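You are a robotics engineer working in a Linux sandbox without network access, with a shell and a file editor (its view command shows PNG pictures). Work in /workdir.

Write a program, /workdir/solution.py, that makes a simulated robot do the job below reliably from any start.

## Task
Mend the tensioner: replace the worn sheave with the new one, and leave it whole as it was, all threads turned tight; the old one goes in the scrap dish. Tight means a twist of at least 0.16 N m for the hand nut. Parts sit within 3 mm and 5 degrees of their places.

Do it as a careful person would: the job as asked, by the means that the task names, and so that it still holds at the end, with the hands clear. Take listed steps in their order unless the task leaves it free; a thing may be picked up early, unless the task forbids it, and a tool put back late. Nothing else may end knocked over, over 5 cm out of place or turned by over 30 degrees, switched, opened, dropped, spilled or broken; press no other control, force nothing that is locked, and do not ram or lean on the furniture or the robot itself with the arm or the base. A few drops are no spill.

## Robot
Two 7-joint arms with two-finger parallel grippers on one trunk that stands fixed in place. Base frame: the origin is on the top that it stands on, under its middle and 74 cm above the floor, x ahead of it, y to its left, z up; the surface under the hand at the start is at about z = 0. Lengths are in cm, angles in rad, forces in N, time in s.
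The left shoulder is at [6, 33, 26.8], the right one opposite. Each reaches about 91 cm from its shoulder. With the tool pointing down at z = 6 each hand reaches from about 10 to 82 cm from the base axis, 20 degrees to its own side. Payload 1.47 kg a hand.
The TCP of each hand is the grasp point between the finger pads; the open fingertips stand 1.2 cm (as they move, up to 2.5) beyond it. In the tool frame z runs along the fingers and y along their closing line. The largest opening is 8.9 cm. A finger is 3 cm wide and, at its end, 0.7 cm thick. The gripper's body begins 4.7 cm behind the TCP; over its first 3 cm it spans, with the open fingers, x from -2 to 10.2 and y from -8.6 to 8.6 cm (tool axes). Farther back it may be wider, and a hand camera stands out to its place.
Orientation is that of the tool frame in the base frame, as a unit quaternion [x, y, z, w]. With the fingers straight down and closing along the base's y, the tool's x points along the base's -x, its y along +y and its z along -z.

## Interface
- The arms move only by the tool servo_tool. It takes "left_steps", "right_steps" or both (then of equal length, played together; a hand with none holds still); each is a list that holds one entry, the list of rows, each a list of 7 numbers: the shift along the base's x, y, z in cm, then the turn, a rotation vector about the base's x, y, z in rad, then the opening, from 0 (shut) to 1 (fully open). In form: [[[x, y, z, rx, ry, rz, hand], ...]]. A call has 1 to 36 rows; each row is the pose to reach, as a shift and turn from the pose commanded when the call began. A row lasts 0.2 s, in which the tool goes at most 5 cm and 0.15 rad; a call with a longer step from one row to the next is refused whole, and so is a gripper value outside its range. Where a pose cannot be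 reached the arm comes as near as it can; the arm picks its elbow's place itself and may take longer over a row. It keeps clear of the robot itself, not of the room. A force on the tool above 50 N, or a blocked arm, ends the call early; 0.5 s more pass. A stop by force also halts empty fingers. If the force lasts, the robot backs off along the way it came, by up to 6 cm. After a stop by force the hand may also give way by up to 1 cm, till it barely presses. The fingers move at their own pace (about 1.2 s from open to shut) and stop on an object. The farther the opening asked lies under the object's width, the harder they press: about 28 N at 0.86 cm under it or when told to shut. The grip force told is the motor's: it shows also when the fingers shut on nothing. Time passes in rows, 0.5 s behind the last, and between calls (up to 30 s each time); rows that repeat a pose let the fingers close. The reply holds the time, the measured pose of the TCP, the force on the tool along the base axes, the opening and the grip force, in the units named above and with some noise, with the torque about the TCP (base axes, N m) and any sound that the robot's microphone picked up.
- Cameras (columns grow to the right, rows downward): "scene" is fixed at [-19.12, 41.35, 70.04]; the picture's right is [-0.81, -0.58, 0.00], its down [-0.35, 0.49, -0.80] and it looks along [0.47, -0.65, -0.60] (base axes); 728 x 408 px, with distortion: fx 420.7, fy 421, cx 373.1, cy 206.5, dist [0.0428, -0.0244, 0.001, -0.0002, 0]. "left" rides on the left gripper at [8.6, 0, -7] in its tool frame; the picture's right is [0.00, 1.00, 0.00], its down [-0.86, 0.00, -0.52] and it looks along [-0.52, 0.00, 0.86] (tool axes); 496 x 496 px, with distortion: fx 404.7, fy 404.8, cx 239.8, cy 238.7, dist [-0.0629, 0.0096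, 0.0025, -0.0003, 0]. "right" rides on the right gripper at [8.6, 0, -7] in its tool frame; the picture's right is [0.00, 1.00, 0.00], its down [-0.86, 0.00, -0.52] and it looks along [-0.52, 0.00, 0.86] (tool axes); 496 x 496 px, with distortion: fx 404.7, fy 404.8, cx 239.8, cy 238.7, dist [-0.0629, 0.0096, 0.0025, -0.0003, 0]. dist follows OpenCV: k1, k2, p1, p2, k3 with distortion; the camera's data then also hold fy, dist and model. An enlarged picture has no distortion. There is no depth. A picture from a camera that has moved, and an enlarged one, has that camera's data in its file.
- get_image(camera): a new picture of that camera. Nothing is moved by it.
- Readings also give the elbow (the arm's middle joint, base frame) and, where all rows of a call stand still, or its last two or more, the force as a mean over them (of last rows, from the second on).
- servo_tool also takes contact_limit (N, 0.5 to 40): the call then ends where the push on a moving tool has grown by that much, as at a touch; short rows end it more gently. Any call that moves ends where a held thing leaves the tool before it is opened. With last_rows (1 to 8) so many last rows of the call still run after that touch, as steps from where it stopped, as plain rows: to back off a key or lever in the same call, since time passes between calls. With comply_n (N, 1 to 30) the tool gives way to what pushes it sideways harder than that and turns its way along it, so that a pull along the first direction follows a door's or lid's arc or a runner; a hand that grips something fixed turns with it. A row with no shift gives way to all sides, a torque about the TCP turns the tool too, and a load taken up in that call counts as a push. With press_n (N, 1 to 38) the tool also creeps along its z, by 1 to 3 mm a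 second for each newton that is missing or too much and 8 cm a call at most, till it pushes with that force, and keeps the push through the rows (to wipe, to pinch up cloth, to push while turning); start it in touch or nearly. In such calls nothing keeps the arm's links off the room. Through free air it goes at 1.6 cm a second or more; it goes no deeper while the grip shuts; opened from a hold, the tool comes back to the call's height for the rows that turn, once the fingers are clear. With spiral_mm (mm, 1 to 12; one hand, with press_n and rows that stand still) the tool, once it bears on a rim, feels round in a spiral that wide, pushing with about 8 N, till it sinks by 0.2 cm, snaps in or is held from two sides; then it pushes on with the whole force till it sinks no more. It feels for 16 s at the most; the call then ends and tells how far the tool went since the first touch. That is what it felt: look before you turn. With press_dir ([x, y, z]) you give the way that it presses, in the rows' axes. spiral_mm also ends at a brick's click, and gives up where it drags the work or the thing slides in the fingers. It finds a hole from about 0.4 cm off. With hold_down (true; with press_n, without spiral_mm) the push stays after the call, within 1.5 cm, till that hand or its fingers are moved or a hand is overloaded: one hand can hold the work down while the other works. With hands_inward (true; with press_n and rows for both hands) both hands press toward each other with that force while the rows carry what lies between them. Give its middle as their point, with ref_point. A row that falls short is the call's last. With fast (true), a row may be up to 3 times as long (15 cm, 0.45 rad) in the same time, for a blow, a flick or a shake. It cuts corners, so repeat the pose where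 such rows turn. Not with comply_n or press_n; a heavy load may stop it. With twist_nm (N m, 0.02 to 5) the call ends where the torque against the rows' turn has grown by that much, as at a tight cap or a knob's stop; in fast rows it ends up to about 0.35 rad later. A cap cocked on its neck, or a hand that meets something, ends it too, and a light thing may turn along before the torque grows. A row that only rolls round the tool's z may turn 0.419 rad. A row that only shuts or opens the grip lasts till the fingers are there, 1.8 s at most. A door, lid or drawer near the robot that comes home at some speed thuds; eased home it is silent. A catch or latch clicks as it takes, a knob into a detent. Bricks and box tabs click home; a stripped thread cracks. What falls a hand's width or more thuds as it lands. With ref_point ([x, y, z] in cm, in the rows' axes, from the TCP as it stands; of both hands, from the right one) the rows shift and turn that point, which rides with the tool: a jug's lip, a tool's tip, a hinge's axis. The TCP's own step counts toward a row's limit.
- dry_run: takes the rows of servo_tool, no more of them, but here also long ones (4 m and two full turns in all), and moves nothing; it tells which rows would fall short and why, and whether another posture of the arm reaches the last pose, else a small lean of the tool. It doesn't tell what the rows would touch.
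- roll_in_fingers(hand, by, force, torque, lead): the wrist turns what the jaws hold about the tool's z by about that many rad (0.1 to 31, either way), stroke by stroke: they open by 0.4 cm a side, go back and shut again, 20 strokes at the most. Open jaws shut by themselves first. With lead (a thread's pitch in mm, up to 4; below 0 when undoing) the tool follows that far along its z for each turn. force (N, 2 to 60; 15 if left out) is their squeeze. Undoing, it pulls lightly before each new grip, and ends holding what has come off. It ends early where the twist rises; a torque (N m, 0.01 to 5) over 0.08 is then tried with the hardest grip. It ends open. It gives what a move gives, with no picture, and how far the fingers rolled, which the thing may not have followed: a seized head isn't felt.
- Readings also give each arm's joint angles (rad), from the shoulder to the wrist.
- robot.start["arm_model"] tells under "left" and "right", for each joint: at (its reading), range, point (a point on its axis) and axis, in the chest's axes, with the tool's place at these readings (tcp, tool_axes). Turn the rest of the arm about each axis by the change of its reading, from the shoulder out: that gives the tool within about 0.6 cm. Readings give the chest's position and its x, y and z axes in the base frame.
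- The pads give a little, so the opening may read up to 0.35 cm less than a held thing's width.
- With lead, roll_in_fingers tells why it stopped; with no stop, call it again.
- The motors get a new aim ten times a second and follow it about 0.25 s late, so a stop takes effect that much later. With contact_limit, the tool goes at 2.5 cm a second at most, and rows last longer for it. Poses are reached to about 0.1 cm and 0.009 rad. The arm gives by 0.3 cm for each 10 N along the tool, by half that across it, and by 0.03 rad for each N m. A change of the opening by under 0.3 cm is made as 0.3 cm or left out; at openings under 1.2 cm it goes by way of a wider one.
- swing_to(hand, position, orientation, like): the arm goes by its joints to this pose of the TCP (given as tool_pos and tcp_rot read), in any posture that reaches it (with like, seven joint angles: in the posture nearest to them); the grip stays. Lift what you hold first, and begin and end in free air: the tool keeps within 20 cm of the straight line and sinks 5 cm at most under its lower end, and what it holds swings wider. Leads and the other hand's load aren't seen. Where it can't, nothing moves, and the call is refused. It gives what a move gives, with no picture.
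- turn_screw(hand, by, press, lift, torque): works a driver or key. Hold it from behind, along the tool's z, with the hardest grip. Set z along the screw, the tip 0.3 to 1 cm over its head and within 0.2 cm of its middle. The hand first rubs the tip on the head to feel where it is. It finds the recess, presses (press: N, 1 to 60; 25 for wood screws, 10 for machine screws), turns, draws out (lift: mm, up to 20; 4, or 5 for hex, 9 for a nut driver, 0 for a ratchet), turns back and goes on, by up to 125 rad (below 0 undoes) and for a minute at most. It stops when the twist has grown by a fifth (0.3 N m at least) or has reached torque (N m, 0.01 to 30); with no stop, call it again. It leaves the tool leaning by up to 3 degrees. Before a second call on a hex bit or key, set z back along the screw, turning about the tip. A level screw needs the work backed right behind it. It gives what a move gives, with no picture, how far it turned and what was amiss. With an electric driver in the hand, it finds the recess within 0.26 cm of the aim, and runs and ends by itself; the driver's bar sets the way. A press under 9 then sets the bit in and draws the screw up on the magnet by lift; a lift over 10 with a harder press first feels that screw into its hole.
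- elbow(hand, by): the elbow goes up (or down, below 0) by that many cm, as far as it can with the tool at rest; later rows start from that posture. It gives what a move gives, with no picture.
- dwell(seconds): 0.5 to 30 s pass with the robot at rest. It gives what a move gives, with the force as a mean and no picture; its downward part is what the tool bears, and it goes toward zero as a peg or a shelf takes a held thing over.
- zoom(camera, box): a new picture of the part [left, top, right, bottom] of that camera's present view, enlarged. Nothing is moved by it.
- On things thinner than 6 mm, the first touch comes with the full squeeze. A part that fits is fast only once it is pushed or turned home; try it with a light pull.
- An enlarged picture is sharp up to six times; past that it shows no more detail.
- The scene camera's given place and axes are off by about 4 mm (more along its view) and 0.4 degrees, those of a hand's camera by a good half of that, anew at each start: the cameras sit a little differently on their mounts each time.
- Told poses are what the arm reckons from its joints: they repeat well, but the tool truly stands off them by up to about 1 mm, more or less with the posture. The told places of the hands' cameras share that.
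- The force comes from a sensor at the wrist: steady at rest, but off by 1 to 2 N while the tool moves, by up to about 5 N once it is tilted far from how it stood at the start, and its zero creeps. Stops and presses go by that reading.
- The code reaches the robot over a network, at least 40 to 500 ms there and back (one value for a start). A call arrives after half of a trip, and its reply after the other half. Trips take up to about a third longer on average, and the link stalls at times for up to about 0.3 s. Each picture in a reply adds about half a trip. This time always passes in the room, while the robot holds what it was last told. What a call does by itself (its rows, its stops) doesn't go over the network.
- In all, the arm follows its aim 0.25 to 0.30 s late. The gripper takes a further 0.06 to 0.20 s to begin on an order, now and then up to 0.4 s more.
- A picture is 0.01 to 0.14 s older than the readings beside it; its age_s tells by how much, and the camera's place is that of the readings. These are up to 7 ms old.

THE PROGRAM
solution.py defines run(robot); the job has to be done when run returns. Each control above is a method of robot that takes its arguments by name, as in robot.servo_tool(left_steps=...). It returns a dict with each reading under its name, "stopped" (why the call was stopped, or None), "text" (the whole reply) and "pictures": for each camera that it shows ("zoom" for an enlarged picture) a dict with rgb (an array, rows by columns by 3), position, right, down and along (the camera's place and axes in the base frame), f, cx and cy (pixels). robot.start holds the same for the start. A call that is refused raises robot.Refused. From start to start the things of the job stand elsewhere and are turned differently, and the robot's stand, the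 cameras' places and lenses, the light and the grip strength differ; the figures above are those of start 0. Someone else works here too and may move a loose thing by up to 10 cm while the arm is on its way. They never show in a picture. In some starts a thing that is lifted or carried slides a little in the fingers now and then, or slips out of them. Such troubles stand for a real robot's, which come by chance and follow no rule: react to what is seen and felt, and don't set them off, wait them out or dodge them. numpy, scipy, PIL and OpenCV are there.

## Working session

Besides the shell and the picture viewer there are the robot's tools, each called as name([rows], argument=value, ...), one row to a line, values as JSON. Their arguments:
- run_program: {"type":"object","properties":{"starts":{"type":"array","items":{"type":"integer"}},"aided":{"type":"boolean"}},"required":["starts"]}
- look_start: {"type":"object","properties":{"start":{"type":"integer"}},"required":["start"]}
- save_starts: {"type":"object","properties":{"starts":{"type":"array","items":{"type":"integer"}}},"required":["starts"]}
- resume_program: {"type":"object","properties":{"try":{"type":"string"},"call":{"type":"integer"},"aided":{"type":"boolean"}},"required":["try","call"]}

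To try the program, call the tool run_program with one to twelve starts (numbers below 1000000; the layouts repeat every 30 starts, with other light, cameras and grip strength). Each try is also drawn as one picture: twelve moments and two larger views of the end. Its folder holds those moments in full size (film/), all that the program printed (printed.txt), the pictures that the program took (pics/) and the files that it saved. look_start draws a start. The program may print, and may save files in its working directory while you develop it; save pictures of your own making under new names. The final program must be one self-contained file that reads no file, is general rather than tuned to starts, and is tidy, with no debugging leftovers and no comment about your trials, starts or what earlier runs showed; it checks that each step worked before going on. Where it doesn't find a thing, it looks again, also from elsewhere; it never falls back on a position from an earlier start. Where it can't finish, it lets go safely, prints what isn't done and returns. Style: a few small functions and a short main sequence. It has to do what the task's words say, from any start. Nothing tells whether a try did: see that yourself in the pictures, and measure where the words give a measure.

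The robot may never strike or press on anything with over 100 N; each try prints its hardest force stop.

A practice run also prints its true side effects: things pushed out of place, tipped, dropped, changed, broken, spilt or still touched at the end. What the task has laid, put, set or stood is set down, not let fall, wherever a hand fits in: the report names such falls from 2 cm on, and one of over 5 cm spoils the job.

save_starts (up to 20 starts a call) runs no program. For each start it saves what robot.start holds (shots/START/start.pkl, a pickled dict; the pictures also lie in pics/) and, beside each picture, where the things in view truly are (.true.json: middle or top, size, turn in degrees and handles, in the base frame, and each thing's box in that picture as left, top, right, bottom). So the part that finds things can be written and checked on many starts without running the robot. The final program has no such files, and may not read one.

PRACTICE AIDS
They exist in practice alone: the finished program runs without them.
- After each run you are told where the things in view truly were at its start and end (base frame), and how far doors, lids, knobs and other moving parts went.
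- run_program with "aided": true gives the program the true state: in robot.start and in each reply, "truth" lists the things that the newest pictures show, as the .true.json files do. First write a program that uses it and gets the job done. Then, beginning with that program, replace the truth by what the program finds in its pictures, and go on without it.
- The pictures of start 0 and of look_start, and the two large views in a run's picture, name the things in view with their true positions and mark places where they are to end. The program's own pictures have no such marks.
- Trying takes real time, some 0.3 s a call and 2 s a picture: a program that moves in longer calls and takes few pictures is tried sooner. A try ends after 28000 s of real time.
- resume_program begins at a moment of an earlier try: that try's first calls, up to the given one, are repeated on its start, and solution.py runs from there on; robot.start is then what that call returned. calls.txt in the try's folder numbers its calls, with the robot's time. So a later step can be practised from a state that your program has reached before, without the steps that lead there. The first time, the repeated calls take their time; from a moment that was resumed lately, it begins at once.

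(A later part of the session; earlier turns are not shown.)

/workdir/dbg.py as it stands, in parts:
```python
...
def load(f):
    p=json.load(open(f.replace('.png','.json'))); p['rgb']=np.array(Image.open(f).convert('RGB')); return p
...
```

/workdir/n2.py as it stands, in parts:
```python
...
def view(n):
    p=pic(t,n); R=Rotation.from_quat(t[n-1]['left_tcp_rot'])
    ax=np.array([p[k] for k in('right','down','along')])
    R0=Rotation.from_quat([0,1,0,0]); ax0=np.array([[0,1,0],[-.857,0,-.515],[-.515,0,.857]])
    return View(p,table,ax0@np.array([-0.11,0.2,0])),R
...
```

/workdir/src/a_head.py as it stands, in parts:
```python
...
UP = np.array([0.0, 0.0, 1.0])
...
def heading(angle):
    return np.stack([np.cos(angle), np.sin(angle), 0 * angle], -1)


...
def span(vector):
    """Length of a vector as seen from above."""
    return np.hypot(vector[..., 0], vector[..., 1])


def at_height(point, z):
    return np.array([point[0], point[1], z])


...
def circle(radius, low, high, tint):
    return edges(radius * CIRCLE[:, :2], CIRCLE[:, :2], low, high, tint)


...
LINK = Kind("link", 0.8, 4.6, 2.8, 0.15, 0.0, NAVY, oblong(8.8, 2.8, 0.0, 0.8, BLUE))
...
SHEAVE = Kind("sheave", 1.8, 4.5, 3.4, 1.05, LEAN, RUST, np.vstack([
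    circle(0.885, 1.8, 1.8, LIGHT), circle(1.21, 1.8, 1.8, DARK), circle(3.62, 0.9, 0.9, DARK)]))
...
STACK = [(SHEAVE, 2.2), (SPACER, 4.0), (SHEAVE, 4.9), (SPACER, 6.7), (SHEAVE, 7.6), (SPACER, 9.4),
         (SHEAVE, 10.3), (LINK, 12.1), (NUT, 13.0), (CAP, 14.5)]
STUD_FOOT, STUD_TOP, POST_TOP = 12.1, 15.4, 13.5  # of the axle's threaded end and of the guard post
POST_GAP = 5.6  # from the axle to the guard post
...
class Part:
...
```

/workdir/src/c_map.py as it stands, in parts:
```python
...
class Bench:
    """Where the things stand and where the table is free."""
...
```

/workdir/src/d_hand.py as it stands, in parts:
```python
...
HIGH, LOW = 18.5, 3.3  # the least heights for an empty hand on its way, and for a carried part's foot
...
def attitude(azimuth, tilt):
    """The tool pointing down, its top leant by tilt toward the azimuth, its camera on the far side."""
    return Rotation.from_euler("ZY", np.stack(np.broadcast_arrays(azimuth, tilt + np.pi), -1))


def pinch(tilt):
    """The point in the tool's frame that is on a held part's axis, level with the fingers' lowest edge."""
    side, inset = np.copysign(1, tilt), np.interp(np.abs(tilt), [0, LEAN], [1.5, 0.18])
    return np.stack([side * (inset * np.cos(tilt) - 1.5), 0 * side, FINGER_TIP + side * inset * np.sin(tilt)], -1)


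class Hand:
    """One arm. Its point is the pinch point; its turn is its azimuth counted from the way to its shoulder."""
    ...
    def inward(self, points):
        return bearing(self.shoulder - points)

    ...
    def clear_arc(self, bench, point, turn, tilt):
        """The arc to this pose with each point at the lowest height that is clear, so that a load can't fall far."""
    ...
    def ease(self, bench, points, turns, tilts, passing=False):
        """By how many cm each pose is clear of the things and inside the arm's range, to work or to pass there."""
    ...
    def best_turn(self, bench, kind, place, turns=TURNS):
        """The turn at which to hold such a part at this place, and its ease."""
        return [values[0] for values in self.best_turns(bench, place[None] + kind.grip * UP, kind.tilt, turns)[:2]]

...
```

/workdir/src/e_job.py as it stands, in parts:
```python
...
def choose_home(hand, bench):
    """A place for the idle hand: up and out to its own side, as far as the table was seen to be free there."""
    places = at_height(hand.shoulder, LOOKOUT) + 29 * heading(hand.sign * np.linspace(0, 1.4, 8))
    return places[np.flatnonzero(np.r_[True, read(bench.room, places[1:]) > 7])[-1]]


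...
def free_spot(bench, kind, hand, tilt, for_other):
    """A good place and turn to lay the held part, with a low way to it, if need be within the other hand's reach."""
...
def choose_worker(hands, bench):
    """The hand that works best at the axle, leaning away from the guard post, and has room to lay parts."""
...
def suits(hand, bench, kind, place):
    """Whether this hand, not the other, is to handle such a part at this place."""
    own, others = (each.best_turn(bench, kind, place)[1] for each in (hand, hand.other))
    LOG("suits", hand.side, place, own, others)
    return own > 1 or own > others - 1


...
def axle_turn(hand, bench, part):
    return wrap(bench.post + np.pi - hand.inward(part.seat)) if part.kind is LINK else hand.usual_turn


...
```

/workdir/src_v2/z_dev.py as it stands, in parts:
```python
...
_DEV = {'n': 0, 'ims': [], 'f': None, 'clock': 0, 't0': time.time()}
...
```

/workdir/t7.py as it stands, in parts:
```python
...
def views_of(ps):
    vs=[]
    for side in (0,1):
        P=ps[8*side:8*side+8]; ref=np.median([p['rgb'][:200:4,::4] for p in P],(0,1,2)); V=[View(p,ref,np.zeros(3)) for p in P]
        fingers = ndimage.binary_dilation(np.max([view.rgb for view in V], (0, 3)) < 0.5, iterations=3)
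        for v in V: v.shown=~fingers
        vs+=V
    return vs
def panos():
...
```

```bash
cd /workdir && cat src/e_job.py; cat src/z_dev.py; cat build.sh
```

```text
# ---------------------------------------------------------------- finding things

LOOKOUT = 42.5
STROKE = 2.3  # the wrist turns the nut this far to either side
TIPPING = 1.15  # the lean that takes a held cap past its balance


def panorama(hand):
    """Pictures all round from where the hand is, taken by turning its wrist."""
    here, pictures = at_height(hand.point, LOOKOUT), []
    hand.opening = FULL_OPENING
    hand.go(here)
    for turn in np.copysign(1, hand.turn()) * np.linspace(2.7, -2.7, 8):
        hand.swing(here, turn)
        pictures.append(hand.picture(WHOLE))
    hand.swing(here, 0.0)
    if hand.table_colour is None:
        hand.table_colour = np.median([picture["rgb"][:200:4, ::4] for picture in pictures], (0, 1, 2))
    views = [View(picture, hand.table_colour, hand.mount_error) for picture in pictures]
    fingers = ndimage.binary_dilation(np.max([view.rgb for view in views], (0, 3)) < 0.5, iterations=3)
    for view in views:
        view.shown = ~fingers
    return views


def survey(hands):
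    views = [view for hand in hands for view in panorama(hand)]
    bench = Bench(views)
    for hand in hands:
        if bench.missing:
            hand.swing(at_height(hand.shoulder, LOOKOUT) + [42, 0, 0], 0.0)
            views += panorama(hand)
            bench = Bench(views)
    if bench.missing:
        raise Stuck("can't find the " + ", nor the ".join(bench.missing))
    return bench


def choose_home(hand, bench):
    """A place for the idle hand: up and out to its own side, as far as the table was seen to be free there."""
    places = at_height(hand.shoulder, LOOKOUT) + 29 * heading(hand.sign * np.linspace(0, 1.4, 8))
    return places[np.flatnonzero(np.r_[True, read(bench.room, places[1:]) > 7])[-1]]


def retire(hand, bench):
    if not hand.resting:
        hand.travel(bench, hand.home, 0.0, 0.0)
        hand.resting = True


def look_round(hand, bench, near):
    """Panoramas from over the free table: near this place first, then from elsewhere, then by the other hand."""
    for looker in (hand, hand.other):
        in_range = (np.abs(span(PLACES - looker.shoulder) - 42) < 13) & (PLACES[:, 0] > 18)
        places = PLACES[in_range & (read(bench.room, PLACES) > 8)]
        for _ in range(2):
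            if len(places):
                lookout = places[span(places - near).argmin()]
                places = places[span(places - lookout) > 20]
                retire(looker.other, bench)
                looker.travel(bench, at_height(lookout, LOOKOUT), 0.0, 0.0)
                yield panorama(looker)


def seek(hand, bench, part):
    for views in look_round(hand, bench, part.place):
        bench.find(views, part)
        if not part.lost:
            return
    raise Stuck(f"can't find the {part.kind.name}")


def seek_dish(hand, bench):
    for views in look_round(hand, bench, bench.dish):
        place = find_dish(views)
        LOG("dish", place)
        if place is not None:
            bench.dish = place
            return
    raise Stuck("can't find the scrap dish")


def calibrate(hand, bench):
    """Looks at the cap from all sides: what turns with the hand is its camera's error, the rest is the axle."""
    cap, over = at_height(bench.axle, STACK[-1][1]), at_height(bench.axle, HIGH)
    hand.travel(bench, over, -2.0, 0.0)
    terms, found = [], []
    for turn in (-2.0, 0.0, 2.0, 1.0, -1.0):
        hand.swing(over, turn)
        view = hand.look()
        pose = view.measure(CAP, cap, 0.0, 2.0)
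        if pose is not None:
            terms.append(np.hstack([np.eye(2), -hand.rotation.as_matrix()[:2, :2]]))
            found.append(pose[:2])
        if len(found) == 3:
            solved = np.linalg.lstsq(np.vstack(terms), np.concatenate(found), rcond=None)[0]
            LOG("calibrate", solved, np.vstack(terms) @ solved - np.concatenate(found))
            bench.axle = at_height(solved, 0.0)
            hand.mount_error = view.axes @ hand.rotation.apply([*solved[2:], 0])
            return
    raise Stuck("can't make out the cap")


# ---------------------------------------------------------------- choosing hands and places

def spots(bench, kind, hand, tilt):
    """The places on the bare table with room for such a part, with the hand's turn at each and a merit."""
    room = np.min([read(bench.room, PLACES), span(PLACES - bench.dish) - 9]
                  + [span(PLACES - place) - 4 for place in bench.shunned]
                  + [span(PLACES - part.place) - part.kind.radius for part in bench.loose], 0)
    places = PLACES[(room > max(kind.radius + 1.5, 4.0)) & (span(PLACES - hand.shoulder) < 72)]
    turns = hand.usual_turn + np.linspace(-0.8, 0.8, 5) if tilt == kind.tilt else TURNS[::2]
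    turns, _, merit = hand.best_turns(bench, places + kind.grip * UP, tilt, turns)
    awkward = np.maximum(np.abs(span(places - hand.shoulder) - 49) - 12, 0)
    hemmed = np.maximum(16 - read(bench.to_tall, places), 0)
    return places, turns, merit - 0.12 * awkward - 0.08 * hemmed - 0.03 * span(places - bench.axle)


def free_spot(bench, kind, hand, tilt, for_other):
    """A good place and turn to lay the held part, with a low way to it, if need be within the other hand's reach."""
    places, turns, merit = spots(bench, kind, hand, tilt)
    if for_other:
        merit = merit + hand.other.best_turns(bench, places + kind.grip * UP, kind.tilt)[2] - 0.04 * np.abs(places[:, 1])

    def worth(spot):
        return merit[spot] - 0.02 * (hand.clear_arc(bench, places[spot], turns[spot], tilt)[0][:, 2] - LOW).sum()

    best = max(np.argsort(-merit)[np.arange(30) ** 2 // 3], key=worth)
    LOG("spot", kind.name, places[best], turns[best], merit[best], merit.max())
    return places[best], turns[best]


def choose_worker(hands, bench):
    """The hand that works best at the axle, leaning away from the guard post, and has room to lay parts."""
    merits = []
    low, high = (np.tile(at_height(bench.axle, z), (31, 1)) for z in (6.0, HIGH))
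    for hand in hands:
        turns = wrap(bench.post + np.pi + np.linspace(-1.5, 1.5, 31) - hand.inward(bench.axle))
        leaning = np.minimum(hand.ease(bench, low, turns, LEAN), hand.ease(bench, high, turns, LEAN))
        merit = np.minimum(leaning, 2.0) - np.abs(np.abs(turns) - 0.45)
        hand.usual_turn = turns[merit.argmax()]
        upright = hand.ease(bench, high, np.linspace(-STROKE, STROKE, 31), 0.0).min()
        room = np.sort(spots(bench, SHEAVE, hand, LEAN)[2])[-150:].mean()
        merits.append(merit.max() + 2 * min(upright, 2.0) + room)
        LOG("worker", hand.side, hand.usual_turn, leaning[merit.argmax()], merit.max(), upright, room, merits[-1])
    worker = hands[np.argmax(merits)]
    worker.other.usual_turn = 0.0
    return worker


def suits(hand, bench, kind, place):
    """Whether this hand, not the other, is to handle such a part at this place."""
    own, others = (each.best_turn(bench, kind, place)[1] for each in (hand, hand.other))
    LOG("suits", hand.side, place, own, others)
    return own > 1 or own > others - 1


# ---------------------------------------------------------------- taking and laying

def grasp(hand, part):
    """Comes down from just over a part and shuts on it."""
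    grip = part.place + part.kind.grip * UP
    hand.go(grip, step=0.25, contact_limit=4)
    LOG("grasp", hand.point - grip, hand.force, hand.reply["stopped"])
    if hand.point[2] < grip[2] + 0.3:
        hand.set_opening(part.kind.width - 1.2)
    LOG("shut", hand.width, hand.point - grip, hand.force)
    if not hand.holds(part.kind):
        let_go(hand, part)
        raise Retry(f"the fingers missed the {part.kind.name}")
    hand.grip, hand.sounds = hand.point[2] - part.place[2], ""


def let_go(hand, part):
    hand.load = None
    hand.set_opening(part.kind.width + 1.2)
    hand.rise(3.0, 1.0)


def turns_for(hand, part):
    """The turns at which the fingers fit a part."""
    if part.kind is not LINK:
        return TURNS
    turns = wrap(part.yaw + np.array([0, np.pi]) - hand.inward(part.place))
    return turns[np.abs(turns) < 2.6]


def take_up(hand, bench, part):
    """Picks a part up from the table, once a close look has found it right under the hand and the right way up."""
    kind = part.kind
    for _ in range(6):
        hand.opening = kind.width + 1.6
        turn = hand.best_turn(bench, kind, part.place, turns_for(hand, part))[0]
        hand.travel(bench, part.place + (kind.grip + 3.2) * UP, turn, kind.tilt)
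        view = hand.look()
        place, way = lie_of_cap(view, part.place) if kind is CAP else (part.place, UP)
        if way[2] < 1:
            tip_over(hand, bench, part, place, way)
            continue
        pose = view.measure(kind, part.place, hand.azimuth + np.pi, 2.0)
        if pose is None:
            break
        error = span(pose[:3] - part.place) + (kind is LINK) * 10 * abs(wrap(pose[3] - hand.azimuth - np.pi))
        part.place, part.yaw = pose[:3], pose[3]
        if error < 0.6:
            return pick(hand, bench, part)
    part.lost = True
    raise Retry(f"the {kind.name} isn't where it was")


def pick(hand, bench, part):
    part.lost = True
    grasp(hand, part)
    hand.load, part.lost = part, False
    bench.loose.remove(part)


def tip_over(hand, bench, cap, place, way):
    """Gives a fallen cap a quarter turn: the tool takes it upright and sets it down leaning far over."""
    turn = hand.turn()
    if way[2] == 0:
        turn = wrap(bearing(-way) - hand.inward(place))
        if abs(turn) > 2.5 or hand.ease(bench, place[None], turn, 0.0)[0] < 0:
            turn = wrap(turn + np.pi)
    LOG("tip over", place, way, turn)
    cap.place = place - 0.7 * heading(hand.inward(place) + turn)
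    hand.travel(bench, cap.place + 3.2 * UP, turn, 0.0)
    pick(hand, bench, cap)
    park(hand, bench, cap, TIPPING)


def approach(hand, bench, part):
    """The turn and tilt that best get at a strayed part, other than those that have been tried."""
    turns = turns_for(hand, part)
    fresh = np.abs(np.sin(turns[:, None] - part.tried)).min(1, initial=1) > 0.4
    turns = turns[fresh] if fresh.any() else turns
    choices = []
    for tilt in (-0.4, 0.0, LEAN, 0.9):
        turn, _, merit = hand.best_turns(bench, part.place[None] + part.kind.grip * UP, tilt, turns)
        choices.append((merit[0] - 0.7 * (tilt != part.kind.tilt), turn[0], tilt))
    LOG("approach", np.array(choices).ravel())
    return max(choices)[1:]


def rescue(hand, bench, part):
    """Picks up a strayed part, feeling for what it lies on. Unless it lay flat, it is laid down and taken afresh."""
    kind, (turn, tilt) = part.kind, approach(hand, bench, part)
    part.tried.append(turn)
    hand.opening, part.lost = kind.width + 1.4, True
    hand.travel(bench, part.place + (kind.grip + 3.2) * UP, turn, tilt, contact_limit=6)
    pose = hand.look().measure(kind, part.place, hand.azimuth + np.pi, 1.5)
    if pose is not None:
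        part.place = pose[:3]
        hand.go(at_height(pose, hand.point[2]), attitude(pose[3] + np.pi, tilt) if kind is LINK else None, 0.5)
    hand.go(part.place - 2 * UP, step=0.2, contact_limit=3)
    LOG("felt", hand.point, hand.force)
    part.place = hand.point + (0.15 - kind.grip) * UP
    pick(hand, bench, part)
    if hand.rise(2.0, 0.3, contact_limit=12):
        part.lost = True
        leave(hand, bench, part, part.place[2])
        raise Retry(f"the {kind.name} is caught")
    if pose is None or tilt != kind.tilt or part.place[2] > 0.25 or kind is CAP:
        park(hand, bench, part, tilt)
        take_up(hand, bench, part)


def lower(hand, bench, place, turn, tilt):
    """Lowers the held part till it touches. Gives whether that was at this place's height."""
    hand.travel(bench, place + (hand.grip + LOW) * UP, turn, tilt)
    touched = hand.go(place + (hand.grip - 0.7) * UP, step=0.15, contact_limit=3)
    LOG("laid", hand.foot - place, hand.force, hand.width, touched)
    if not touched:
        raise Retry("there is nothing to lay it on")
    return hand.foot[2] < place[2] + 0.9


def leave(hand, bench, part, z):
    part.place, part.yaw, part.strayed = at_height(hand.point, z), hand.azimuth + np.pi, False
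    bench.loose.append(part)
    let_go(hand, part)


def park(hand, bench, part, tilt=None, for_other=False):
    """Sets the held part down on the table; at a second place if something is in the way at the first."""
    tilt = hand.tilt if tilt is None else tilt
    for _ in range(2):
        place, turn = free_spot(bench, part.kind, hand, tilt, for_other)
        bench.shunned.append(place)
        part.lost = not lower(hand, bench, place, turn, tilt)
        if not part.lost:
            bench.shunned.pop()
            break
    leave(hand, bench, part, 0.0)


def hand_over(hand, bench, part):
    park(hand, bench, part, for_other=True)


def scrap(hand, bench, part):
    """Sets the held sheave in the dish, by way of the table and the other hand if that is out of reach."""
    floor = at_height(bench.dish, DISH_FLOOR)
    if not suits(hand, bench, SHEAVE, floor):
        hand_over(hand, bench, part)
        return carry(hand.other, bench, part, scrap)
    if lower(hand, bench, floor, hand.best_turn(bench, SHEAVE, floor)[0], LEAN):
        leave(hand, bench, part, DISH_FLOOR)
        hand.rise(12.0, 3.0)
        view = hand.look(WHOLE)
        red, shown = np.nansum(view.round_about(np.float32(np.dstack([tinted(RED)(view), view.shown])), part.place + UP, 5.5), 0)
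        LOG("in dish", red, shown)
        if red > 0.6 * shown:
            return
    else:
        park(hand, bench, part)
    seek_dish(hand, bench)
    raise Retry("the scrap dish isn't where it was")


def put_aside(hand, bench, part):
    (scrap if part.worn else park)(hand, bench, part)


# ---------------------------------------------------------------- work at the axle

def spin(hand, turns, **options):
    """Turns the gripped nut in long strokes of the wrist; turns above 0 undo it. Ends with the fingers open."""
    left, end = abs(turns) * 2 * np.pi, np.copysign(STROKE, turns)
    while True:
        stroke = min(abs(end - hand.turn()), left)
        stopped = hand.roll(np.copysign(stroke, turns), PITCH, **options)
        LOG("stroke", stroke, hand.foot, hand.force, hand.reading("wrist_torque"), hand.reading("joint angles")[6])
        hand.set_opening(NUT.width + 0.8)
        left -= stroke
        if stopped or left < 1:
            return hand.roll(hand.usual_turn - hand.turn())
        hand.roll(-end - hand.turn())
        hand.set_opening(NUT.width - 0.9)


def unscrew(hand, nut):
    spin(hand, THREAD / PITCH + 0.5)
    for _ in range(5):
        hand.go(nut.seat + (THREAD + NUT.grip - 0.15) * UP, attitude(hand.azimuth, 0.0), 0.2)
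        hand.roll_in_fingers(-4 * np.pi)
        LOG("unscrew", hand.point, hand.width)
        if hand.holds(NUT):
            return
    raise Stuck("the nut doesn't come off")


def tighten(hand, nut):
    hand.load = None
    spin(hand, 0.8 - THREAD / PITCH, twist_nm=0.12)
    for _ in range(4):
        hand.go(nut.seat + (NUT.grip + 0.3) * UP, attitude(hand.azimuth, 0.0), 0.2)
        stopped = hand.roll_in_fingers(4 * np.pi, torque=TORQUE)
        LOG("screw", hand.point, hand.width)
        if stopped:
            break
    let_go(hand, nut)
    pose = hand.look().measure(NUT, nut.seat, 0.0, 1.0)
    if "torque" not in str(stopped) or pose is None or span(pose[:3] - nut.seat) > 0.3:
        raise Retry("the nut isn't down and tight")


def press_home(hand, cap):
    """Pushes the cap with the shut finger tips till it snaps on."""
    let_go(hand, cap)
    hand.set_opening(0.0)
    hand.go(cap.seat + (CAP.height - 0.3) * UP, step=0.15, contact_limit=4)
    for _ in range(12):
        if "snap" in hand.sounds or hand.force[2] > 38:
            break
        hand.rise(-0.3, 0.1)
        LOG("press", hand.point, hand.force)
    hand.rise(4.0, 0.5)
    if "snap" not in hand.sounds:
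        raise Retry("the cap didn't snap on")


def axle_turn(hand, bench, part):
    return wrap(bench.post + np.pi - hand.inward(part.seat)) if part.kind is LINK else hand.usual_turn


def look_on_axle(hand, bench, part):
    """A view of the topmost part and its pose. One that has fallen may be caught at the stud's foot."""
    kind, places, options = part.kind, [part.seat] * 3, {}
    if part.lost:
        places[0], options = at_height(part.seat, max(part.seat[2], STUD_FOOT)), {"contact_limit": 6}
    for place, aside in zip(places, (0.0, 0.25, -0.25)):
        hand.travel(bench, place + (kind.grip + 2.5) * UP, axle_turn(hand, bench, part) + aside, kind.tilt, **options)
        view = hand.look()
        pose = view.measure(kind, place, bench.post, 0.45)
        if pose is not None and (place is part.seat or abs(view.excess[2]) < 0.6):
            return view, pose
    part.lost = True
    raise Retry(f"the {kind.name} isn't on the axle")


def inspect(hand, bench, part):
    """Measures the topmost part from just above, and sees whether it is the worn sheave."""
    kind, (view, pose) = part.kind, look_on_axle(hand, bench, part)
    if kind is LINK:
        bench.post = pose[3]
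        part.seat = at_height(bench.axle, part.seat[2]) + POST_GAP / 2 * heading(bench.post)
        hand.go(at_height(part.seat, hand.point[2]), attitude(bench.post + np.pi, 0.0))
    if kind is SHEAVE:
        bench.hubs.append(pose[:3])
        hand.mount_error = hand.mount_error - view.axes @ view.excess
        redness = np.nanpercentile(view.round_about(view.rgb, pose[:3] + 0.9 * UP, 4.05)[:, 0], 70)
        LOG("colour", redness)
        bench.sound_red = max(bench.sound_red, redness)
        part.worn = part.worn or not part.lost and redness < 0.78 * bench.sound_red
    part.place, part.lost = pose[:3] if kind.tilt else part.seat, False


def take_off(hand, bench, part):
    """Lifts the topmost part off the axle."""
    kind = part.kind
    hand.opening, bench.top = kind.width + 1.2, part.seat[2] + kind.height
    inspect(hand, bench, part)
    grasp(hand, part)
    if kind is NUT:
        unscrew(hand, part)
    hand.load = part
    if kind is CAP:
        hand.rise(1.8, 0.1)
    if hand.rise(STUD_TOP + 0.8 - hand.foot[2], 0.3, contact_limit=15):
        let_go(hand, part)
        raise Retry(f"the {kind.name} catches on the axle")
    LOG("lifted", hand.foot, hand.force, hand.width)
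    part.mounted, bench.top = False, part.seat[2]


def pose_in_hand(hand, part):
    """The held part's pose. If it seems to have slid it is to be taken afresh, but not twice running."""
    view, gripped = hand.look(), np.r_[hand.foot, hand.azimuth + np.pi]
    pose = view.measure(part.kind, gripped[:3], gripped[3], 0.0)
    as_gripped = pose is not None and abs(view.excess[2]) < 0.45
    part.doubted = not as_gripped and not part.doubted
    if part.doubted:
        raise Retry(f"the {part.kind.name} has slid in the fingers")
    return pose if as_gripped else gripped


def slide_down(hand, part, z):
    """Lowers the held part along the axle to this height, feeling for the way where it catches."""
    for _ in range(3):
        hand.go(at_height(hand.point, z + hand.grip - 0.7), step=0.2, contact_limit=6)
        LOG("lower", hand.foot, hand.force, hand.reply["stopped"])
        if hand.foot[2] < z + 0.4:
            return
        hand.rows([np.zeros(6)] * 3, press_n=5, spiral_mm=3, press_dir=[0, 0, -1])
        LOG("spiral", hand.foot, hand.force)
    raise Retry(f"the {part.kind.name} doesn't go down the axle")


def put_on(hand, bench, part):
    """Brings the held part to its seat and makes it fast."""
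    kind = part.kind
    if kind.tilt:
        part.seat = at_height(np.median(bench.hubs, 0), part.seat[2])
    hand.travel(bench, at_height(part.seat, STUD_TOP + 1.2 + hand.grip), axle_turn(hand, bench, part), kind.tilt)
    pose = pose_in_hand(hand, part)
    righting = Rotation.from_rotvec((kind is LINK) * (bench.post - pose[3]) * UP)
    hand.go(at_height(part.seat, STUD_TOP + 0.3) + righting.apply(hand.point - pose[:3]), righting * hand.rotation, 0.25)
    slide_down(hand, part, part.seat[2] + THREAD * (kind is NUT))
    part.mounted, bench.top = True, part.seat[2] + kind.height
    {NUT: tighten, CAP: press_home}.get(kind, let_go)(hand, part)


# ---------------------------------------------------------------- the job

def withdraw(hand, bench):
    """Goes up gently: a little, or clear of the stud where the hand is at the axle."""
    at_axle = span(hand.point - bench.axle) < 4
    hand.rise(max(at_axle * (STUD_TOP + 1.2 - hand.foot[2]), 1.0), 0.5, contact_limit=15)


def recover(hand, bench, part):
    """After trouble: notes where a part that got away is to be looked for, and frees the hand."""
    slipped = hand.load is part and hand.empty
    if slipped or part.lost and part.mounted:
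        part.mounted, part.lost, part.tried = slipped and span(hand.point - part.seat) < 5, True, []
        if not part.mounted:
            part.place, bench.top = at_height(hand.point, 0.0), part.seat[2]
            bench.loose.append(part)
        let_go(hand, part)
    withdraw(hand, bench)


def carry(hand, bench, part, deliver):
    """Gets a part and delivers it, starting afresh whenever that goes wrong."""
    for attempt in range(10):
        try:
            if attempt:
                recover(hand, bench, part)
            if hand.load:
                park(hand, bench, part)
            if part.lost and not part.mounted:
                seek(hand, bench, part)
            if not part.mounted and not suits(hand, bench, part.kind, part.place):
                carry(hand.other, bench, part, hand_over)
            retire(hand.other, bench)
            (take_off if part.mounted else rescue if part.strayed else take_up)(hand, bench, part)
            return deliver(hand, bench, part)
        except Retry as trouble:
            print(f"Trying again: {trouble}.")
            LOG("RETRY", str(trouble), hand.point)
    raise Stuck(f"the {part.kind.name} can't be brought to its place")


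def strip(hand, bench):
    """Takes parts off till the worn sheave is in the dish. Gives them in the order in which they came off."""
    parts = []
    for kind, z in reversed(STACK):
        seat = at_height(bench.axle, z) + (kind is LINK) * POST_GAP / 2 * heading(bench.post)
        parts.append(Part(kind, seat, seat, mounted=True))
        carry(hand, bench, parts[-1], put_aside)
        if parts[-1].worn:
            return parts
    raise Stuck("no sheave looks worn")


def mend(hands, bench):
    spare = Part(SHEAVE, bench.spare)
    bench.loose.append(spare)
    for hand in hands:
        hand.home = choose_home(hand, bench)
    hand = choose_worker(hands, bench)
    retire(hand.other, bench)
    calibrate(hand, bench)
    *kept, worn = strip(hand, bench)
    spare.seat = worn.seat
    for part in [spare, *reversed(kept)]:
        carry(hand, bench, part, put_on)
    retire(hand, bench)


def give_up(hands, bench):
    """Sets down what is held and takes the hands clear, as far as that can be done."""
    for hand in hands:
        try:
            if hand.load:
                withdraw(hand, bench)
                park(hand, bench, hand.load)
            retire(hand, bench)
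        except Retry as trouble:
            print(f"The {hand.side} hand isn't clear: {trouble}.")


def run(robot):
    hands, bench = [Hand(robot, "left"), Hand(robot, "right")], None
    hands[0].other, hands[1].other = hands[::-1]
    try:
        bench = survey(hands)
        mend(hands, bench)
        print("The tensioner is mended and the worn sheave is in the scrap dish.")
    except (Stuck, Retry, robot.Refused) as trouble:
        print(f"Not done, the tensioner isn't mended: {trouble}.")
        if bench:
            give_up(hands, bench)


# ======== development only
import pickle, os, time, traceback, json
from PIL import Image
np.set_printoptions(precision=2, suppress=True, linewidth=220)
_DEV = {'n': 0, 'ims': [], 'f': None, 'clock': 0, 't0': time.time()}
def LOG(*a, view=None, item=None):
    a = [round(float(x), 2) if isinstance(x, (float, np.floating)) else (x[:70] if isinstance(x, str) else x) for x in a]
    print(f"[{_DEV['n']} {_DEV['clock']:.0f}s {time.time()-_DEV['t0']:.0f}r]", *a, file=_DEV['f'], flush=True)
    if view is not None:
        im = (view.rgb * 110).clip(0, 255).astype(np.uint8); size = 260
        q = view.project(view.trace(*item)[0]); c = (q.min(0) + q.max(0)) / 2; h = max(np.ptp(q, axis=0).max() * .7, 20)
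        k = size / (2 * h); M = np.array([[k, 0, size / 2 - k * c[0]], [0, k, size / 2 - k * c[1]]])
        im = cv2.warpAffine(im, M, (size, size), flags=cv2.INTER_CUBIC)
        for x in q:
            x = M @ np.r_[x, 1]
            if np.abs(x).max() < 1e4: cv2.circle(im, (int(x[0] * 16), int(x[1] * 16)), 14, (0, 255, 0), -1, cv2.LINE_AA, 4)
        cv2.putText(im, f"{_DEV['n']} {a[1]} {a[3]}", (3, 14), 0, .45, (255, 255, 255), 1)
        _DEV['ims'].append(im)
class _Tape:
    """records replies; replays those of an earlier try up to a call"""
    def __init__(s, robot, tape=None):
        s.robot, s.Refused, s.old, s.tape = robot, robot.Refused, tape or [], []
        s.start = s.old[0] if s.old else robot.start
        s.tape.append(s.pack(s.start))
    def pack(s, r):
        r = dict(r); r['pictures'] = {k: {**p, 'rgb': p['rgb'] if p['rgb'].ndim == 1 else cv2.imencode('.png', p['rgb'])[1].ravel()} for k, p in r.get('pictures', {}).items()}
        return r
    def __getattr__(s, name):
        def call(**k):
            _DEV['n'] += 1
            if _DEV['n'] < len(s.old):
                r = dict(s.old[_DEV['n']]); assert r['_name'] == name, (name, r['_name'], _DEV['n'])
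                r['pictures'] = {a: {**p, 'rgb': cv2.imdecode(p['rgb'], 1)} for a, p in r['pictures'].items()}
            else:
                r = getattr(s.robot, name)(**k); r['_name'] = name; r['_args'] = k
            s.tape.append(s.pack(r)); _DEV['clock'] = r.get('clock', _DEV['clock'])
            odd = [l for l in r['text'].split('\n') if not l.startswith(('left_', 'right_', 'chest', 'clock')) and 'allow a turn' not in l and 'as much as was asked' not in l]
            if odd and name != 'zoom': print(f"[{_DEV['n']}]   >>", ' | '.join(odd)[:260], file=_DEV['f'], flush=True)
            return r
        return call
_run = run
def run(robot):
    _DEV['f'] = open('log.txt', 'w')
    old = None
    if REPLAY: old = pickle.load(open(f'/workdir/{REPLAY[0]}/tape.pkl', 'rb'))[:REPLAY[1] + 1]
    t = _Tape(robot, old)
    try: _run(t)
    except Exception: traceback.print_exc(file=_DEV['f']); print('CRASH', traceback.format_exc()[-300:])
    _DEV['f'].flush()
    pickle.dump(t.tape, open('tape.pkl', 'wb'))
    ims = _DEV['ims']
    if ims:
        while len(ims) % 7: ims.append(ims[0] * 0)
        Image.fromarray(np.vstack([np.hstack(ims[i:i + 7]) for i in range(0, len(ims), 7)])).save('fits.png')
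#!/bin/bash
# build.sh [try call]  -> development solution.py
cat src/a_head.py src/b_view.py src/c_map.py src/d_hand.py src/e_job.py src/z_dev.py > solution.py
if [ -n "$1" ]; then echo "REPLAY = ('$1', $2)" >> solution.py; else echo "REPLAY = None" >> solution.py; fi
python3 -m py_compile solution.py
```

```bash
cd /workdir && cat t7.py; echo ------; cat tp.py; echo ------; cat x5.py; echo -----; cat off.py; echo ----; cat sub.py; echo; ls runs | tail -40; ls shots | head -40; nproc
```

```text
from off import *
import types,sys,time,pickle
exec(open('solution.py').read())
ims=[]
def views_of(ps):
    vs=[]
    for side in (0,1):
        P=ps[8*side:8*side+8]; ref=np.median([p['rgb'][:200:4,::4] for p in P],(0,1,2)); V=[View(p,ref,np.zeros(3)) for p in P]
        fingers = ndimage.binary_dilation(np.max([view.rgb for view in V], (0, 3)) < 0.5, iterations=3)
        for v in V: v.shown=~fingers
        vs+=V
    return vs
def panos():
    got={n:pano(n) for n in STARTS}
    for f in sorted(glob.glob('runs/*/tape.pkl')):
        n=int(f.split('start')[1].split('/')[0])%30
        if n in got: continue
        t=pickle.load(open(f,'rb')); ps=[dict(r['pictures']['zoom']) for r in t if r.get('_name')=='zoom'][:16]
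        for p in ps: p['rgb']=cv2.imdecode(p['rgb'],1)
        if len(ps)==16: got[n]=ps
    return dict(sorted(got.items()))
if __name__=='__main__':
  for n,ps in panos().items():
    if sys.argv[1:] and str(n) not in sys.argv[1:]: continue
    vs=views_of(ps)
    t=time.time(); b=Bench(vs); R=types.SimpleNamespace(start=None); hands=[Hand(R,'left'),Hand(R,'right')]
    hands[0].other, hands[1].other = hands[::-1]
    if b.missing: print(n,b.missing); continue
    sp=Part(SHEAVE,b.spare); b.loose.append(sp); out=[]
    for x in hands: x.home=choose_home(x,b)
    _DEV['f']=sys.stdout
    h=choose_worker(hands,b); hp=h.other
    _DEV['f']=open('/dev/null','w')
    fl=at_height(b.dish,.4); T=truth(n)
    for k,z in STACK[::-1][:8]:
        b.top=z
        if z==4.9 and suits(h,b,SHEAVE,fl): break
        p=Part(k,None); p.place,tn=free_spot(b,k,h,z==4.9)
        out.append('%.1f/%d/%.1f'%(h.ease(b,p.place[None]+k.grip*UP,np.array([tn]),k.tilt)[0],span(p.place-h.shoulder),tn)); b.loose.append(p)
    print(n,h.side,round(h.usual_turn,2),*out,'spare',np.array([h.best_turn(b,SHEAVE,sp.place),hp.best_turn(b,SHEAVE,sp.place)]).ravel(),'dish',np.array([h.best_turn(b,SHEAVE,fl),hp.best_turn(b,SHEAVE,fl)]).ravel(),'relay',np.array(hp.best_turn(b,SHEAVE,p.place)),'err',*[round(span(x-T[k]['centre']),1) for x,k in((b.axle,'thread cap'),(b.dish,'scrap dish')) if k in T])
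    im=np.dstack([(np.minimum(b.to_tall,1)+np.minimum(b.room,1))*90]*3).astype(np.uint8).copy()
    px=lambda p:(int((p[1]+90)*2),int((p[0]+15)*2))
    for p in b.loose: cv2.circle(im,px(p.place),int(p.kind.radius*2),{'cap':(255,255,0),'nut':(0,0,0),'link':(0,0,255),'spacer':(0,160,0)}.get(p.kind.name,(255,128,0) if p is not sp else (255,0,255)),-1)
    if len(out)==8: cv2.circle(im,px(p.place),9,(110,60,20),-1)
    for x in hands: cv2.line(im,px(x.shoulder),px(x.home),(255,0,0) if x is h else (0,0,0),3)
    cv2.circle(im,px(b.axle),9,(255,128,0),1); cv2.circle(im,px(b.dish),14,(255,0,0),1)
    im=im[::-1,::-1].copy(); cv2.putText(im,str(n),(3,14),0,.5,(255,255,255),1); ims.append(im)
  while len(ims)%4: ims.append(ims[0]*0)
  Image.fromarray(np.vstack([np.hstack(ims[i:i+4]) for i in range(0,len(ims),4)])).save('tmp/m.png')
------
import pickle, cv2, numpy as np
from PIL import Image
def tape(run):
    return pickle.load(open(f'runs/{run}/tape.pkl','rb'))
def pic(t,n,key='zoom'):
    p=dict(t[n]['pictures'][key]); p['rgb']=cv2.imdecode(p['rgb'],1); return p
------

# ---- fault injection: opens the fingers in mid carry
_INJ = {'left': {}, 'rng': None, 'at': None}
_rows = Hand.rows
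def _truth(hand, name):
    r = hand.robot.zoom(camera='scene', box=[0, 0, 728, 408])
    r2 = hand.robot.zoom(camera=hand.side, box=WHOLE)
    for t in {str(x): x for rr in (r, r2) for x in (rr.get('truth') or {'things': []})['things']}.values() if isinstance(r.get('truth'), dict) else [x for rr in (r, r2) for x in rr.get('truth', [])]:
        if name in t['name'] and 'centre' in t: print('   TRUTH', t['name'], t['centre'], 'tilt', t['tilt'], 'yaw', t['yaw'], file=_DEV['f'], flush=True)
def rows(self, rows, **options):
    rng = _INJ['rng']
    if self.load and _INJ['left'].get(self.load.kind.name, 0) > 0 and not options and len(rows) > 4 and np.abs(np.array(rows)[-1, :2]).max() > 4:
        _INJ['left'][self.load.kind.name] -= 1
        k = int(rng.integers(1, len(rows) - 1))
        steps = [[*map(float, row), (self.opening if i < k else self.load.kind.width + 0.6) / FULL_OPENING] for i, row in enumerate(rows[:k + 5])]
        self.reply = self.robot.servo_tool(**{f"{self.side}_steps": [steps]})
        LOG('INJECT', self.load.kind.name, 'row', k, 'of', len(rows), self.point)
        self.robot.dwell(seconds=2)
        _truth(self, self.load.kind.name)
        return _rows(self, [np.zeros(6)])
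    return _rows(self, rows, **options)
Hand.rows = rows
def _run(robot):
    _INJ['rng'] = np.random.default_rng(int(abs(sum(robot.start['left_tool_pos'])) * 1000))
    _INJ['left'] = dict(cap=4, nut=4, link=2, sheave=1, spacer=4)
    hands = [Hand(robot, "left"), Hand(robot, "right")]
    hands[0].other, hands[1].other = hands[::-1]
    bench = survey(hands)
    spare = Part(SHEAVE, bench.spare)
    bench.loose.append(spare)
    for hand in hands:
        hand.home = choose_home(hand, bench)
    hand = choose_worker(hands, bench)
    retire(hand.other, bench)
    calibrate(hand, bench)
    for kind, z in list(reversed(STACK))[:5]:
        seat = at_height(bench.axle, z) + (kind is LINK) * POST_GAP / 2 * heading(bench.post)
        part = Part(kind, seat, seat, mounted=True)
        try:
            carry(hand, bench, part, put_aside)
        except Stuck as e:
            LOG('STUCK', str(e))
            for h in hands: h.load = None
        _truth(hand, kind.name)
-----
import glob, json, numpy as np
from vis0 import load
def truth(n):
    out={}
    for f in glob.glob(f'shots/{n%30}/pics/*.true.json'):
        for t in json.load(open(f))['things']:
            k=t['name']
            if k=='line sheave': k+=str(round(t['centre'][2]))
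            out[k]=t
    return out
def pano(n):
    fs=sorted(glob.glob(f'runs/012_start{n}/pics/*zoom.png'))
    return [load(f) for f in fs]
STARTS=[0,1,3,4,5,6,7,9,12,13,14,22,25]
STARTS=[s for s in STARTS if glob.glob(f'runs/012_start{s}')]
----
def sub(p,a,b):
    s=open(p).read(); assert s.count(a)==1,(p,a,s.count(a)); open(p,'w').write(s.replace(a,b))
A,B,C,D,E=['src/'+x for x in ('a_head.py','b_view.py','c_map.py','d_hand.py','e_job.py')]

020_start0
020_start1
020_start3
020_start4
020_start5
020_start6
020_start7
020_start9
021_start0
021_start5
022_start12
023_start12
024_start10
024_start11
024_start15
024_start16
024_start18
024_start19
024_start2
024_start20
024_start21
024_start23
024_start24
024_start8
025_start26
025_start27
025_start28
025_start29
026_start30
026_start33
026_start35
026_start36
026_start42
026_start48
027_start0
027_start14
027_start2
027_start21
027_start5
027_start7
0
1
10
11
12
13
14
15
16
17
18
19
2
20
21
22
23
24
25
26
27
28
29
3
4
5
6
7
8
9
2
```

```bash
cd /workdir && ./build.sh && cat > t11.py <<'EOF'
# planner with a fake robot: height profiles, worker choice, compute time
from t7 import *
class Fake:
    def __init__(s):
        s.st={'left_tool_pos':np.array([32.,10,42]),'right_tool_pos':np.array([32.,-40,42]),'stopped':None}
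        for k in('left','right'):
            s.st[k+'_tcp_rot']=np.array([0,1.,0,0]); s.st[k+'_gripper_width']=8.9; s.st[k+'_joint angles']=np.zeros(7); s.st[k+'_contact_force']=np.zeros(3)
        s.start=dict(s.st); s.nrows=0; s.hands={}
    def servo_tool(s,**k):
        for side in('left','right'):
            if side+'_steps' in k:
                rows=np.array(k[side+'_steps'][0]); s.nrows+=len(rows)
                full=np.vstack([np.zeros(7),rows]); assert np.linalg.norm(np.diff(full[:,:3],axis=0),axis=1).max()<5
                s.st[side+'_tool_pos']=s.st[side+'_tool_pos']+rows[-1,:3]
                s.st[side+'_tcp_rot']=(Rotation.from_rotvec(rows[-1,3:6])*Rotation.from_quat(s.st[side+'_tcp_rot'])).as_quat()
                s.st[side+'_gripper_width']=rows[-1,6]*8.9+1.2
        return dict(s.st)
if __name__=='__main__':
  ims=[]
  cache='tmp/benches.pkl'
  try: B=pickle.load(open(cache,'rb'))
  except Exception:
    B={}
    for n,ps in panos().items(): B[n]=vars(Bench(views_of(ps)))
    pickle.dump(B,open(cache,'wb'))
  _DEV['f']=open('/dev/null','w')
  for n,d in B.items():
    if sys.argv[1:] and str(n) not in sys.argv[1:]: continue
    b=Bench.__new__(Bench); b.__dict__.update(d)
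    R=Fake(); hands=[Hand(R,'left'),Hand(R,'right')]; hands[0].other, hands[1].other = hands[::-1]
    if b.missing: print(n,b.missing); continue
    sp=Part(SHEAVE,b.spare); b.loose.append(sp); out=[]; paths=[]
    for x in hands: x.home=choose_home(x,b)
    t=time.process_time(); h=choose_worker(hands,b); hp=h.other; tw=time.process_time()-t
    fl=at_height(b.dish,.4); tmax=0
    def place_hand(h,point,turn,tilt):
        rot=attitude(h.inward(point)+turn,tilt); h.tilt=tilt
        R.st[h.side+'_tool_pos']=point-rot.apply(pinch(tilt)); R.st[h.side+'_tcp_rot']=rot.as_quat(); R.st[h.side+'_joint angles']=np.r_[np.zeros(6),turn*h.sign]; h.reply=dict(R.st)
    for k,z in STACK[::-1][:8]:
        b.top=z; seat=at_height(b.axle,z)+(k is LINK)*POST_GAP/2*heading(b.post)
        p=Part(k,seat,seat); h.load=p; h.grip=k.grip
        place_hand(h,at_height(seat,STUD_TOP+0.8+k.grip),axle_turn(h,b,p),k.tilt)
        if z==4.9 and suits(h,b,SHEAVE,fl):
            p.place,tn=fl,h.best_turn(b,SHEAVE,fl)[0]
        else:
            t=time.process_time(); p.place,tn=free_spot(b,k,h,k.tilt,z==4.9); tmax=max(tmax,time.process_time()-t)
        way=h.clear_arc(b,p.place+(k.grip+LOW)*UP,tn,k.tilt)
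        e=h.ease(b,*way,passing=True)
        out.append('  %-6s ease %.1f reach %d turn %.1f dist %d minpass %.1f z %s'%(k.name,h.ease(b,p.place[None]+k.grip*UP,np.array([tn]),k.tilt)[0],span(p.place-h.shoulder),tn,span(p.place-b.axle),e.min(),(way[0][:,2]-k.grip).round().astype(int))); b.loose.append(p); paths.append(way[0])
        h.load=None
    print(n,h.side,round(h.usual_turn,2),'t %.1f %.1f'%(tw,tmax),'spare',np.array([h.best_turn(b,SHEAVE,sp.place),hp.best_turn(b,SHEAVE,sp.place)]).ravel(),'dish',np.array([h.best_turn(b,SHEAVE,fl),hp.best_turn(b,SHEAVE,fl)]).ravel(),'relay',np.array(hp.best_turn(b,SHEAVE,p.place)))
    if sys.argv[1:]: print('\n'.join(out))
    im=np.dstack([(np.minimum(b.to_tall,1)+np.minimum(b.room,1))*90]*3).astype(np.uint8).copy()
    px=lambda p:(int((p[1]+90)*2),int((p[0]+15)*2))
    for p in b.loose: cv2.circle(im,px(p.place),int(p.kind.radius*2),{'cap':(255,255,0),'nut':(0,0,0),'link':(0,0,255),'spacer':(0,160,0)}.get(p.kind.name,(255,128,0) if p is not sp else (255,0,255)),-1)
    cv2.circle(im,px(p.place),9,(110,60,20),-1)
    for x in hands: cv2.line(im,px(x.shoulder),px(x.home),(255,0,0) if x is h else (0,0,0),3)
    for w in paths:
        for a in w: cv2.circle(im,px(a),1,(255,255,255) if a[2]<7 else (0,255,255),-1)
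    cv2.circle(im,px(b.axle),9,(255,128,0),1); cv2.circle(im,px(b.dish),14,(255,0,0),1)
    im=im[::-1,::-1].copy(); cv2.putText(im,str(n),(3,14),0,.5,(255,255,255),1); ims.append(im)
  while len(ims)%4: ims.append(ims[0]*0)
  Image.fromarray(np.vstack([np.hstack(ims[i:i+4]) for i in range(0,len(ims),4)])).save('tmp/m.png')
EOF
time python3 t11.py 0 2 5 7
```

```text
Traceback (most recent call last):
  File "/workdir/t11.py", line 26, in <module>
    _DEV['f']=open('/dev/null','w')
    ^^^^
NameError: name '_DEV' is not defined

real	1m2.281s
user	1m0.862s
sys	0m1.357s
```

```bash
cd /workdir && sed -i 's/^from t7 import \*/from t7 import *\nfrom t7 import _DEV/' t11.py && time python3 t11.py 0 2 5 7
```

```text
0 left 0.41 t 0.1 0.3 spare [-1.4   2.93  1.    2.95] dish [-0.4  -1.84  1.6   4.19] relay [-0.6   2.44]
  cap    ease 3.3 reach 37 turn 0.4 dist 16 minpass 1.4 z [17 17 17 17 15 11  8  3]
  nut    ease 2.7 reach 40 turn -0.4 dist 14 minpass 1.4 z [17 17 17 17 15 15 11  6  6  3]
  link   ease 3.6 reach 31 turn 0.4 dist 25 minpass 1.6 z [21 21 21 21 21 21 21 21 21 21 20  3  3]
  sheave ease 2.2 reach 42 turn 0.8 dist 17 minpass 1.4 z [17 17 17 17 12 12  6  3  3]
  spacer ease 3.3 reach 32 turn 1.2 dist 35 minpass 1.1 z [17 17 17 15 14  8  6  3 17 17 17 17 17  3  3  3  3  3  3]
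  sheave ease 3.1 reach 42 turn 0.4 dist 40 minpass 1.4 z [17 17 17 17 30 30 30 30 30 30 30 30 30 30 30 26  3  3  3  3]
  spacer ease 2.6 reach 45 turn -0.4 dist 14 minpass 1.1 z [17 17 17 17  8  8  6  3  3  3]
  sheave ease 2.6 reach 39 turn 0.8 dist 29 minpass 1.4 z [17 17 17 17 15  6 30 30 30 30 30 30 30 30  3]
2 right -1.54 t 0.1 0.2 spare [ 1.2   2.98 -1.    4.1 ] dish [ -1.6    7.27   0.   -10.45] relay [  0.   -10.45]
  cap    ease 3.2 reach 37 turn -1.9 dist 20 minpass 0.8 z [17 17 17 17 17 15  8  8  6  3  3]
  nut    ease 5.3 reach 35 turn -1.5 dist 24 minpass 1.2 z [17 17 17 17 21 21 21  6  5  3  3  3  3]
  link   ease 5.1 reach 37 turn -1.5 dist 45 minpass 1.5 z [21 21 21 21 21 21  6  6  5  3  3  5  5  5  5  5  5  5  5  5  5  5  5  5  5  5]
  sheave ease 3.3 reach 43 turn -1.1 dist 28 minpass 1.1 z [17 17 17 17 17 12 12  3  3  3  3  3  3  3  3]
  spacer ease 2.7 reach 29 turn -1.9 dist 13 minpass 1.4 z [17 17 17 11 11  3  3]
  sheave ease 4.4 reach 30 turn -1.5 dist 44 minpass 1.4 z [17 17 17 17 17 11  9 11 11 11 11  9  6  5  5  5  5  5  5  5  5  3  3  3  3]
  spacer ease 3.3 reach 43 turn -1.9 dist 34 minpass 1.4 z [17 17 17 15 26 27 27 27 27 26 24 23 23 21 18 15 12 11  8]
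  sheave ease 7.3 reach 35 turn -1.6 dist 35 minpass 0.8 z [17 17 17 17 17 11 11 17 17 17 17 15 14 11  9  5  5  5  5]
5 left -0.44 t 0.0 0.1 spare [-0.4   3.47 -0.4   2.83] dish [-1.2   4.05  1.    3.46] relay [1.   3.46]
  cap    ease 3.6 reach 40 turn -0.4 dist 18 minpass 1.0 z [17 17 17 17  8  8  8  8  3]
  nut    ease 3.4 reach 43 turn -0.4 dist 16 minpass 1.4 z [17 17 17 15 14 11  5  3]
  link   ease 3.5 reach 48 turn -0.4 dist 17 minpass 1.4 z [20 20 17 17 17 14 14  8  5  3]
  sheave ease 3.1 reach 49 turn -0.4 dist 17 minpass 1.4 z [17 17 17 17 12 12  6  3  3]
  spacer ease 2.8 reach 45 turn -0.4 dist 13 minpass 1.4 z [17 17 17 11  9  3  3]
  sheave ease 3.8 reach 36 turn -1.2 dist 21 minpass 1.4 z [17 17 17 17  9  9  3  3  3  3]
  spacer ease 2.9 reach 55 turn 0.4 dist 25 minpass 1.4 z [17 17 17 15  8  5  3  3  3  3  3  3]
  sheave ease 4.1 reach 34 turn -1.2 dist 35 minpass 1.1 z [17 17 17 17 12  6  3  3  3  5  5  5  5  5  5  5  5  5]
7 right -1.49 t 0.1 0.2 spare [-0.8   2.96 -1.    3.12] dish [ 1.4   4.16  0.   -5.78] relay [ 0.   -5.78]
  cap    ease 5.1 reach 37 turn -1.5 dist 25 minpass 1.4 z [17 17 17 17 17 15 11  8  5  3  3  3  3]
  nut    ease 3.1 reach 30 turn -1.9 dist 18 minpass 1.4 z [17 17 17 15 15  9  9  8  6  3]
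  link   ease 3.2 reach 52 turn -1.1 dist 29 minpass 1.5 z [20 21 21 21 21 21 21 21 21 21 20  3  3  3]
  sheave ease 3.9 reach 42 turn -1.5 dist 18 minpass 1.1 z [17 17 17 17 15 12  3  3  3]
  spacer ease 3.7 reach 57 turn -0.7 dist 32 minpass 1.4 z [17 17 17 15 14  8 17 17 18 18 18 17  3  3  3]
  sheave ease 2.0 reach 50 turn -0.7 dist 33 minpass 1.1 z [17 17 17 17 17  9  9  3  3  3  3  3  3  3  3  3  3  3]
  spacer ease 3.5 reach 28 turn -1.5 dist 45 minpass 1.4 z [17 17 17 12 11  9  9 11 11 11 12 12 12 12 12 12 12 11 11  9  3  3  3  3]
  sheave ease 4.2 reach 31 turn 1.4 dist 35 minpass 1.0 z [17 17 17 18 20 23 24 24 24 24 24 24 23 20 17 12  5  5]
real	0m5.428s
user	0m5.294s
sys	0m0.320s
```

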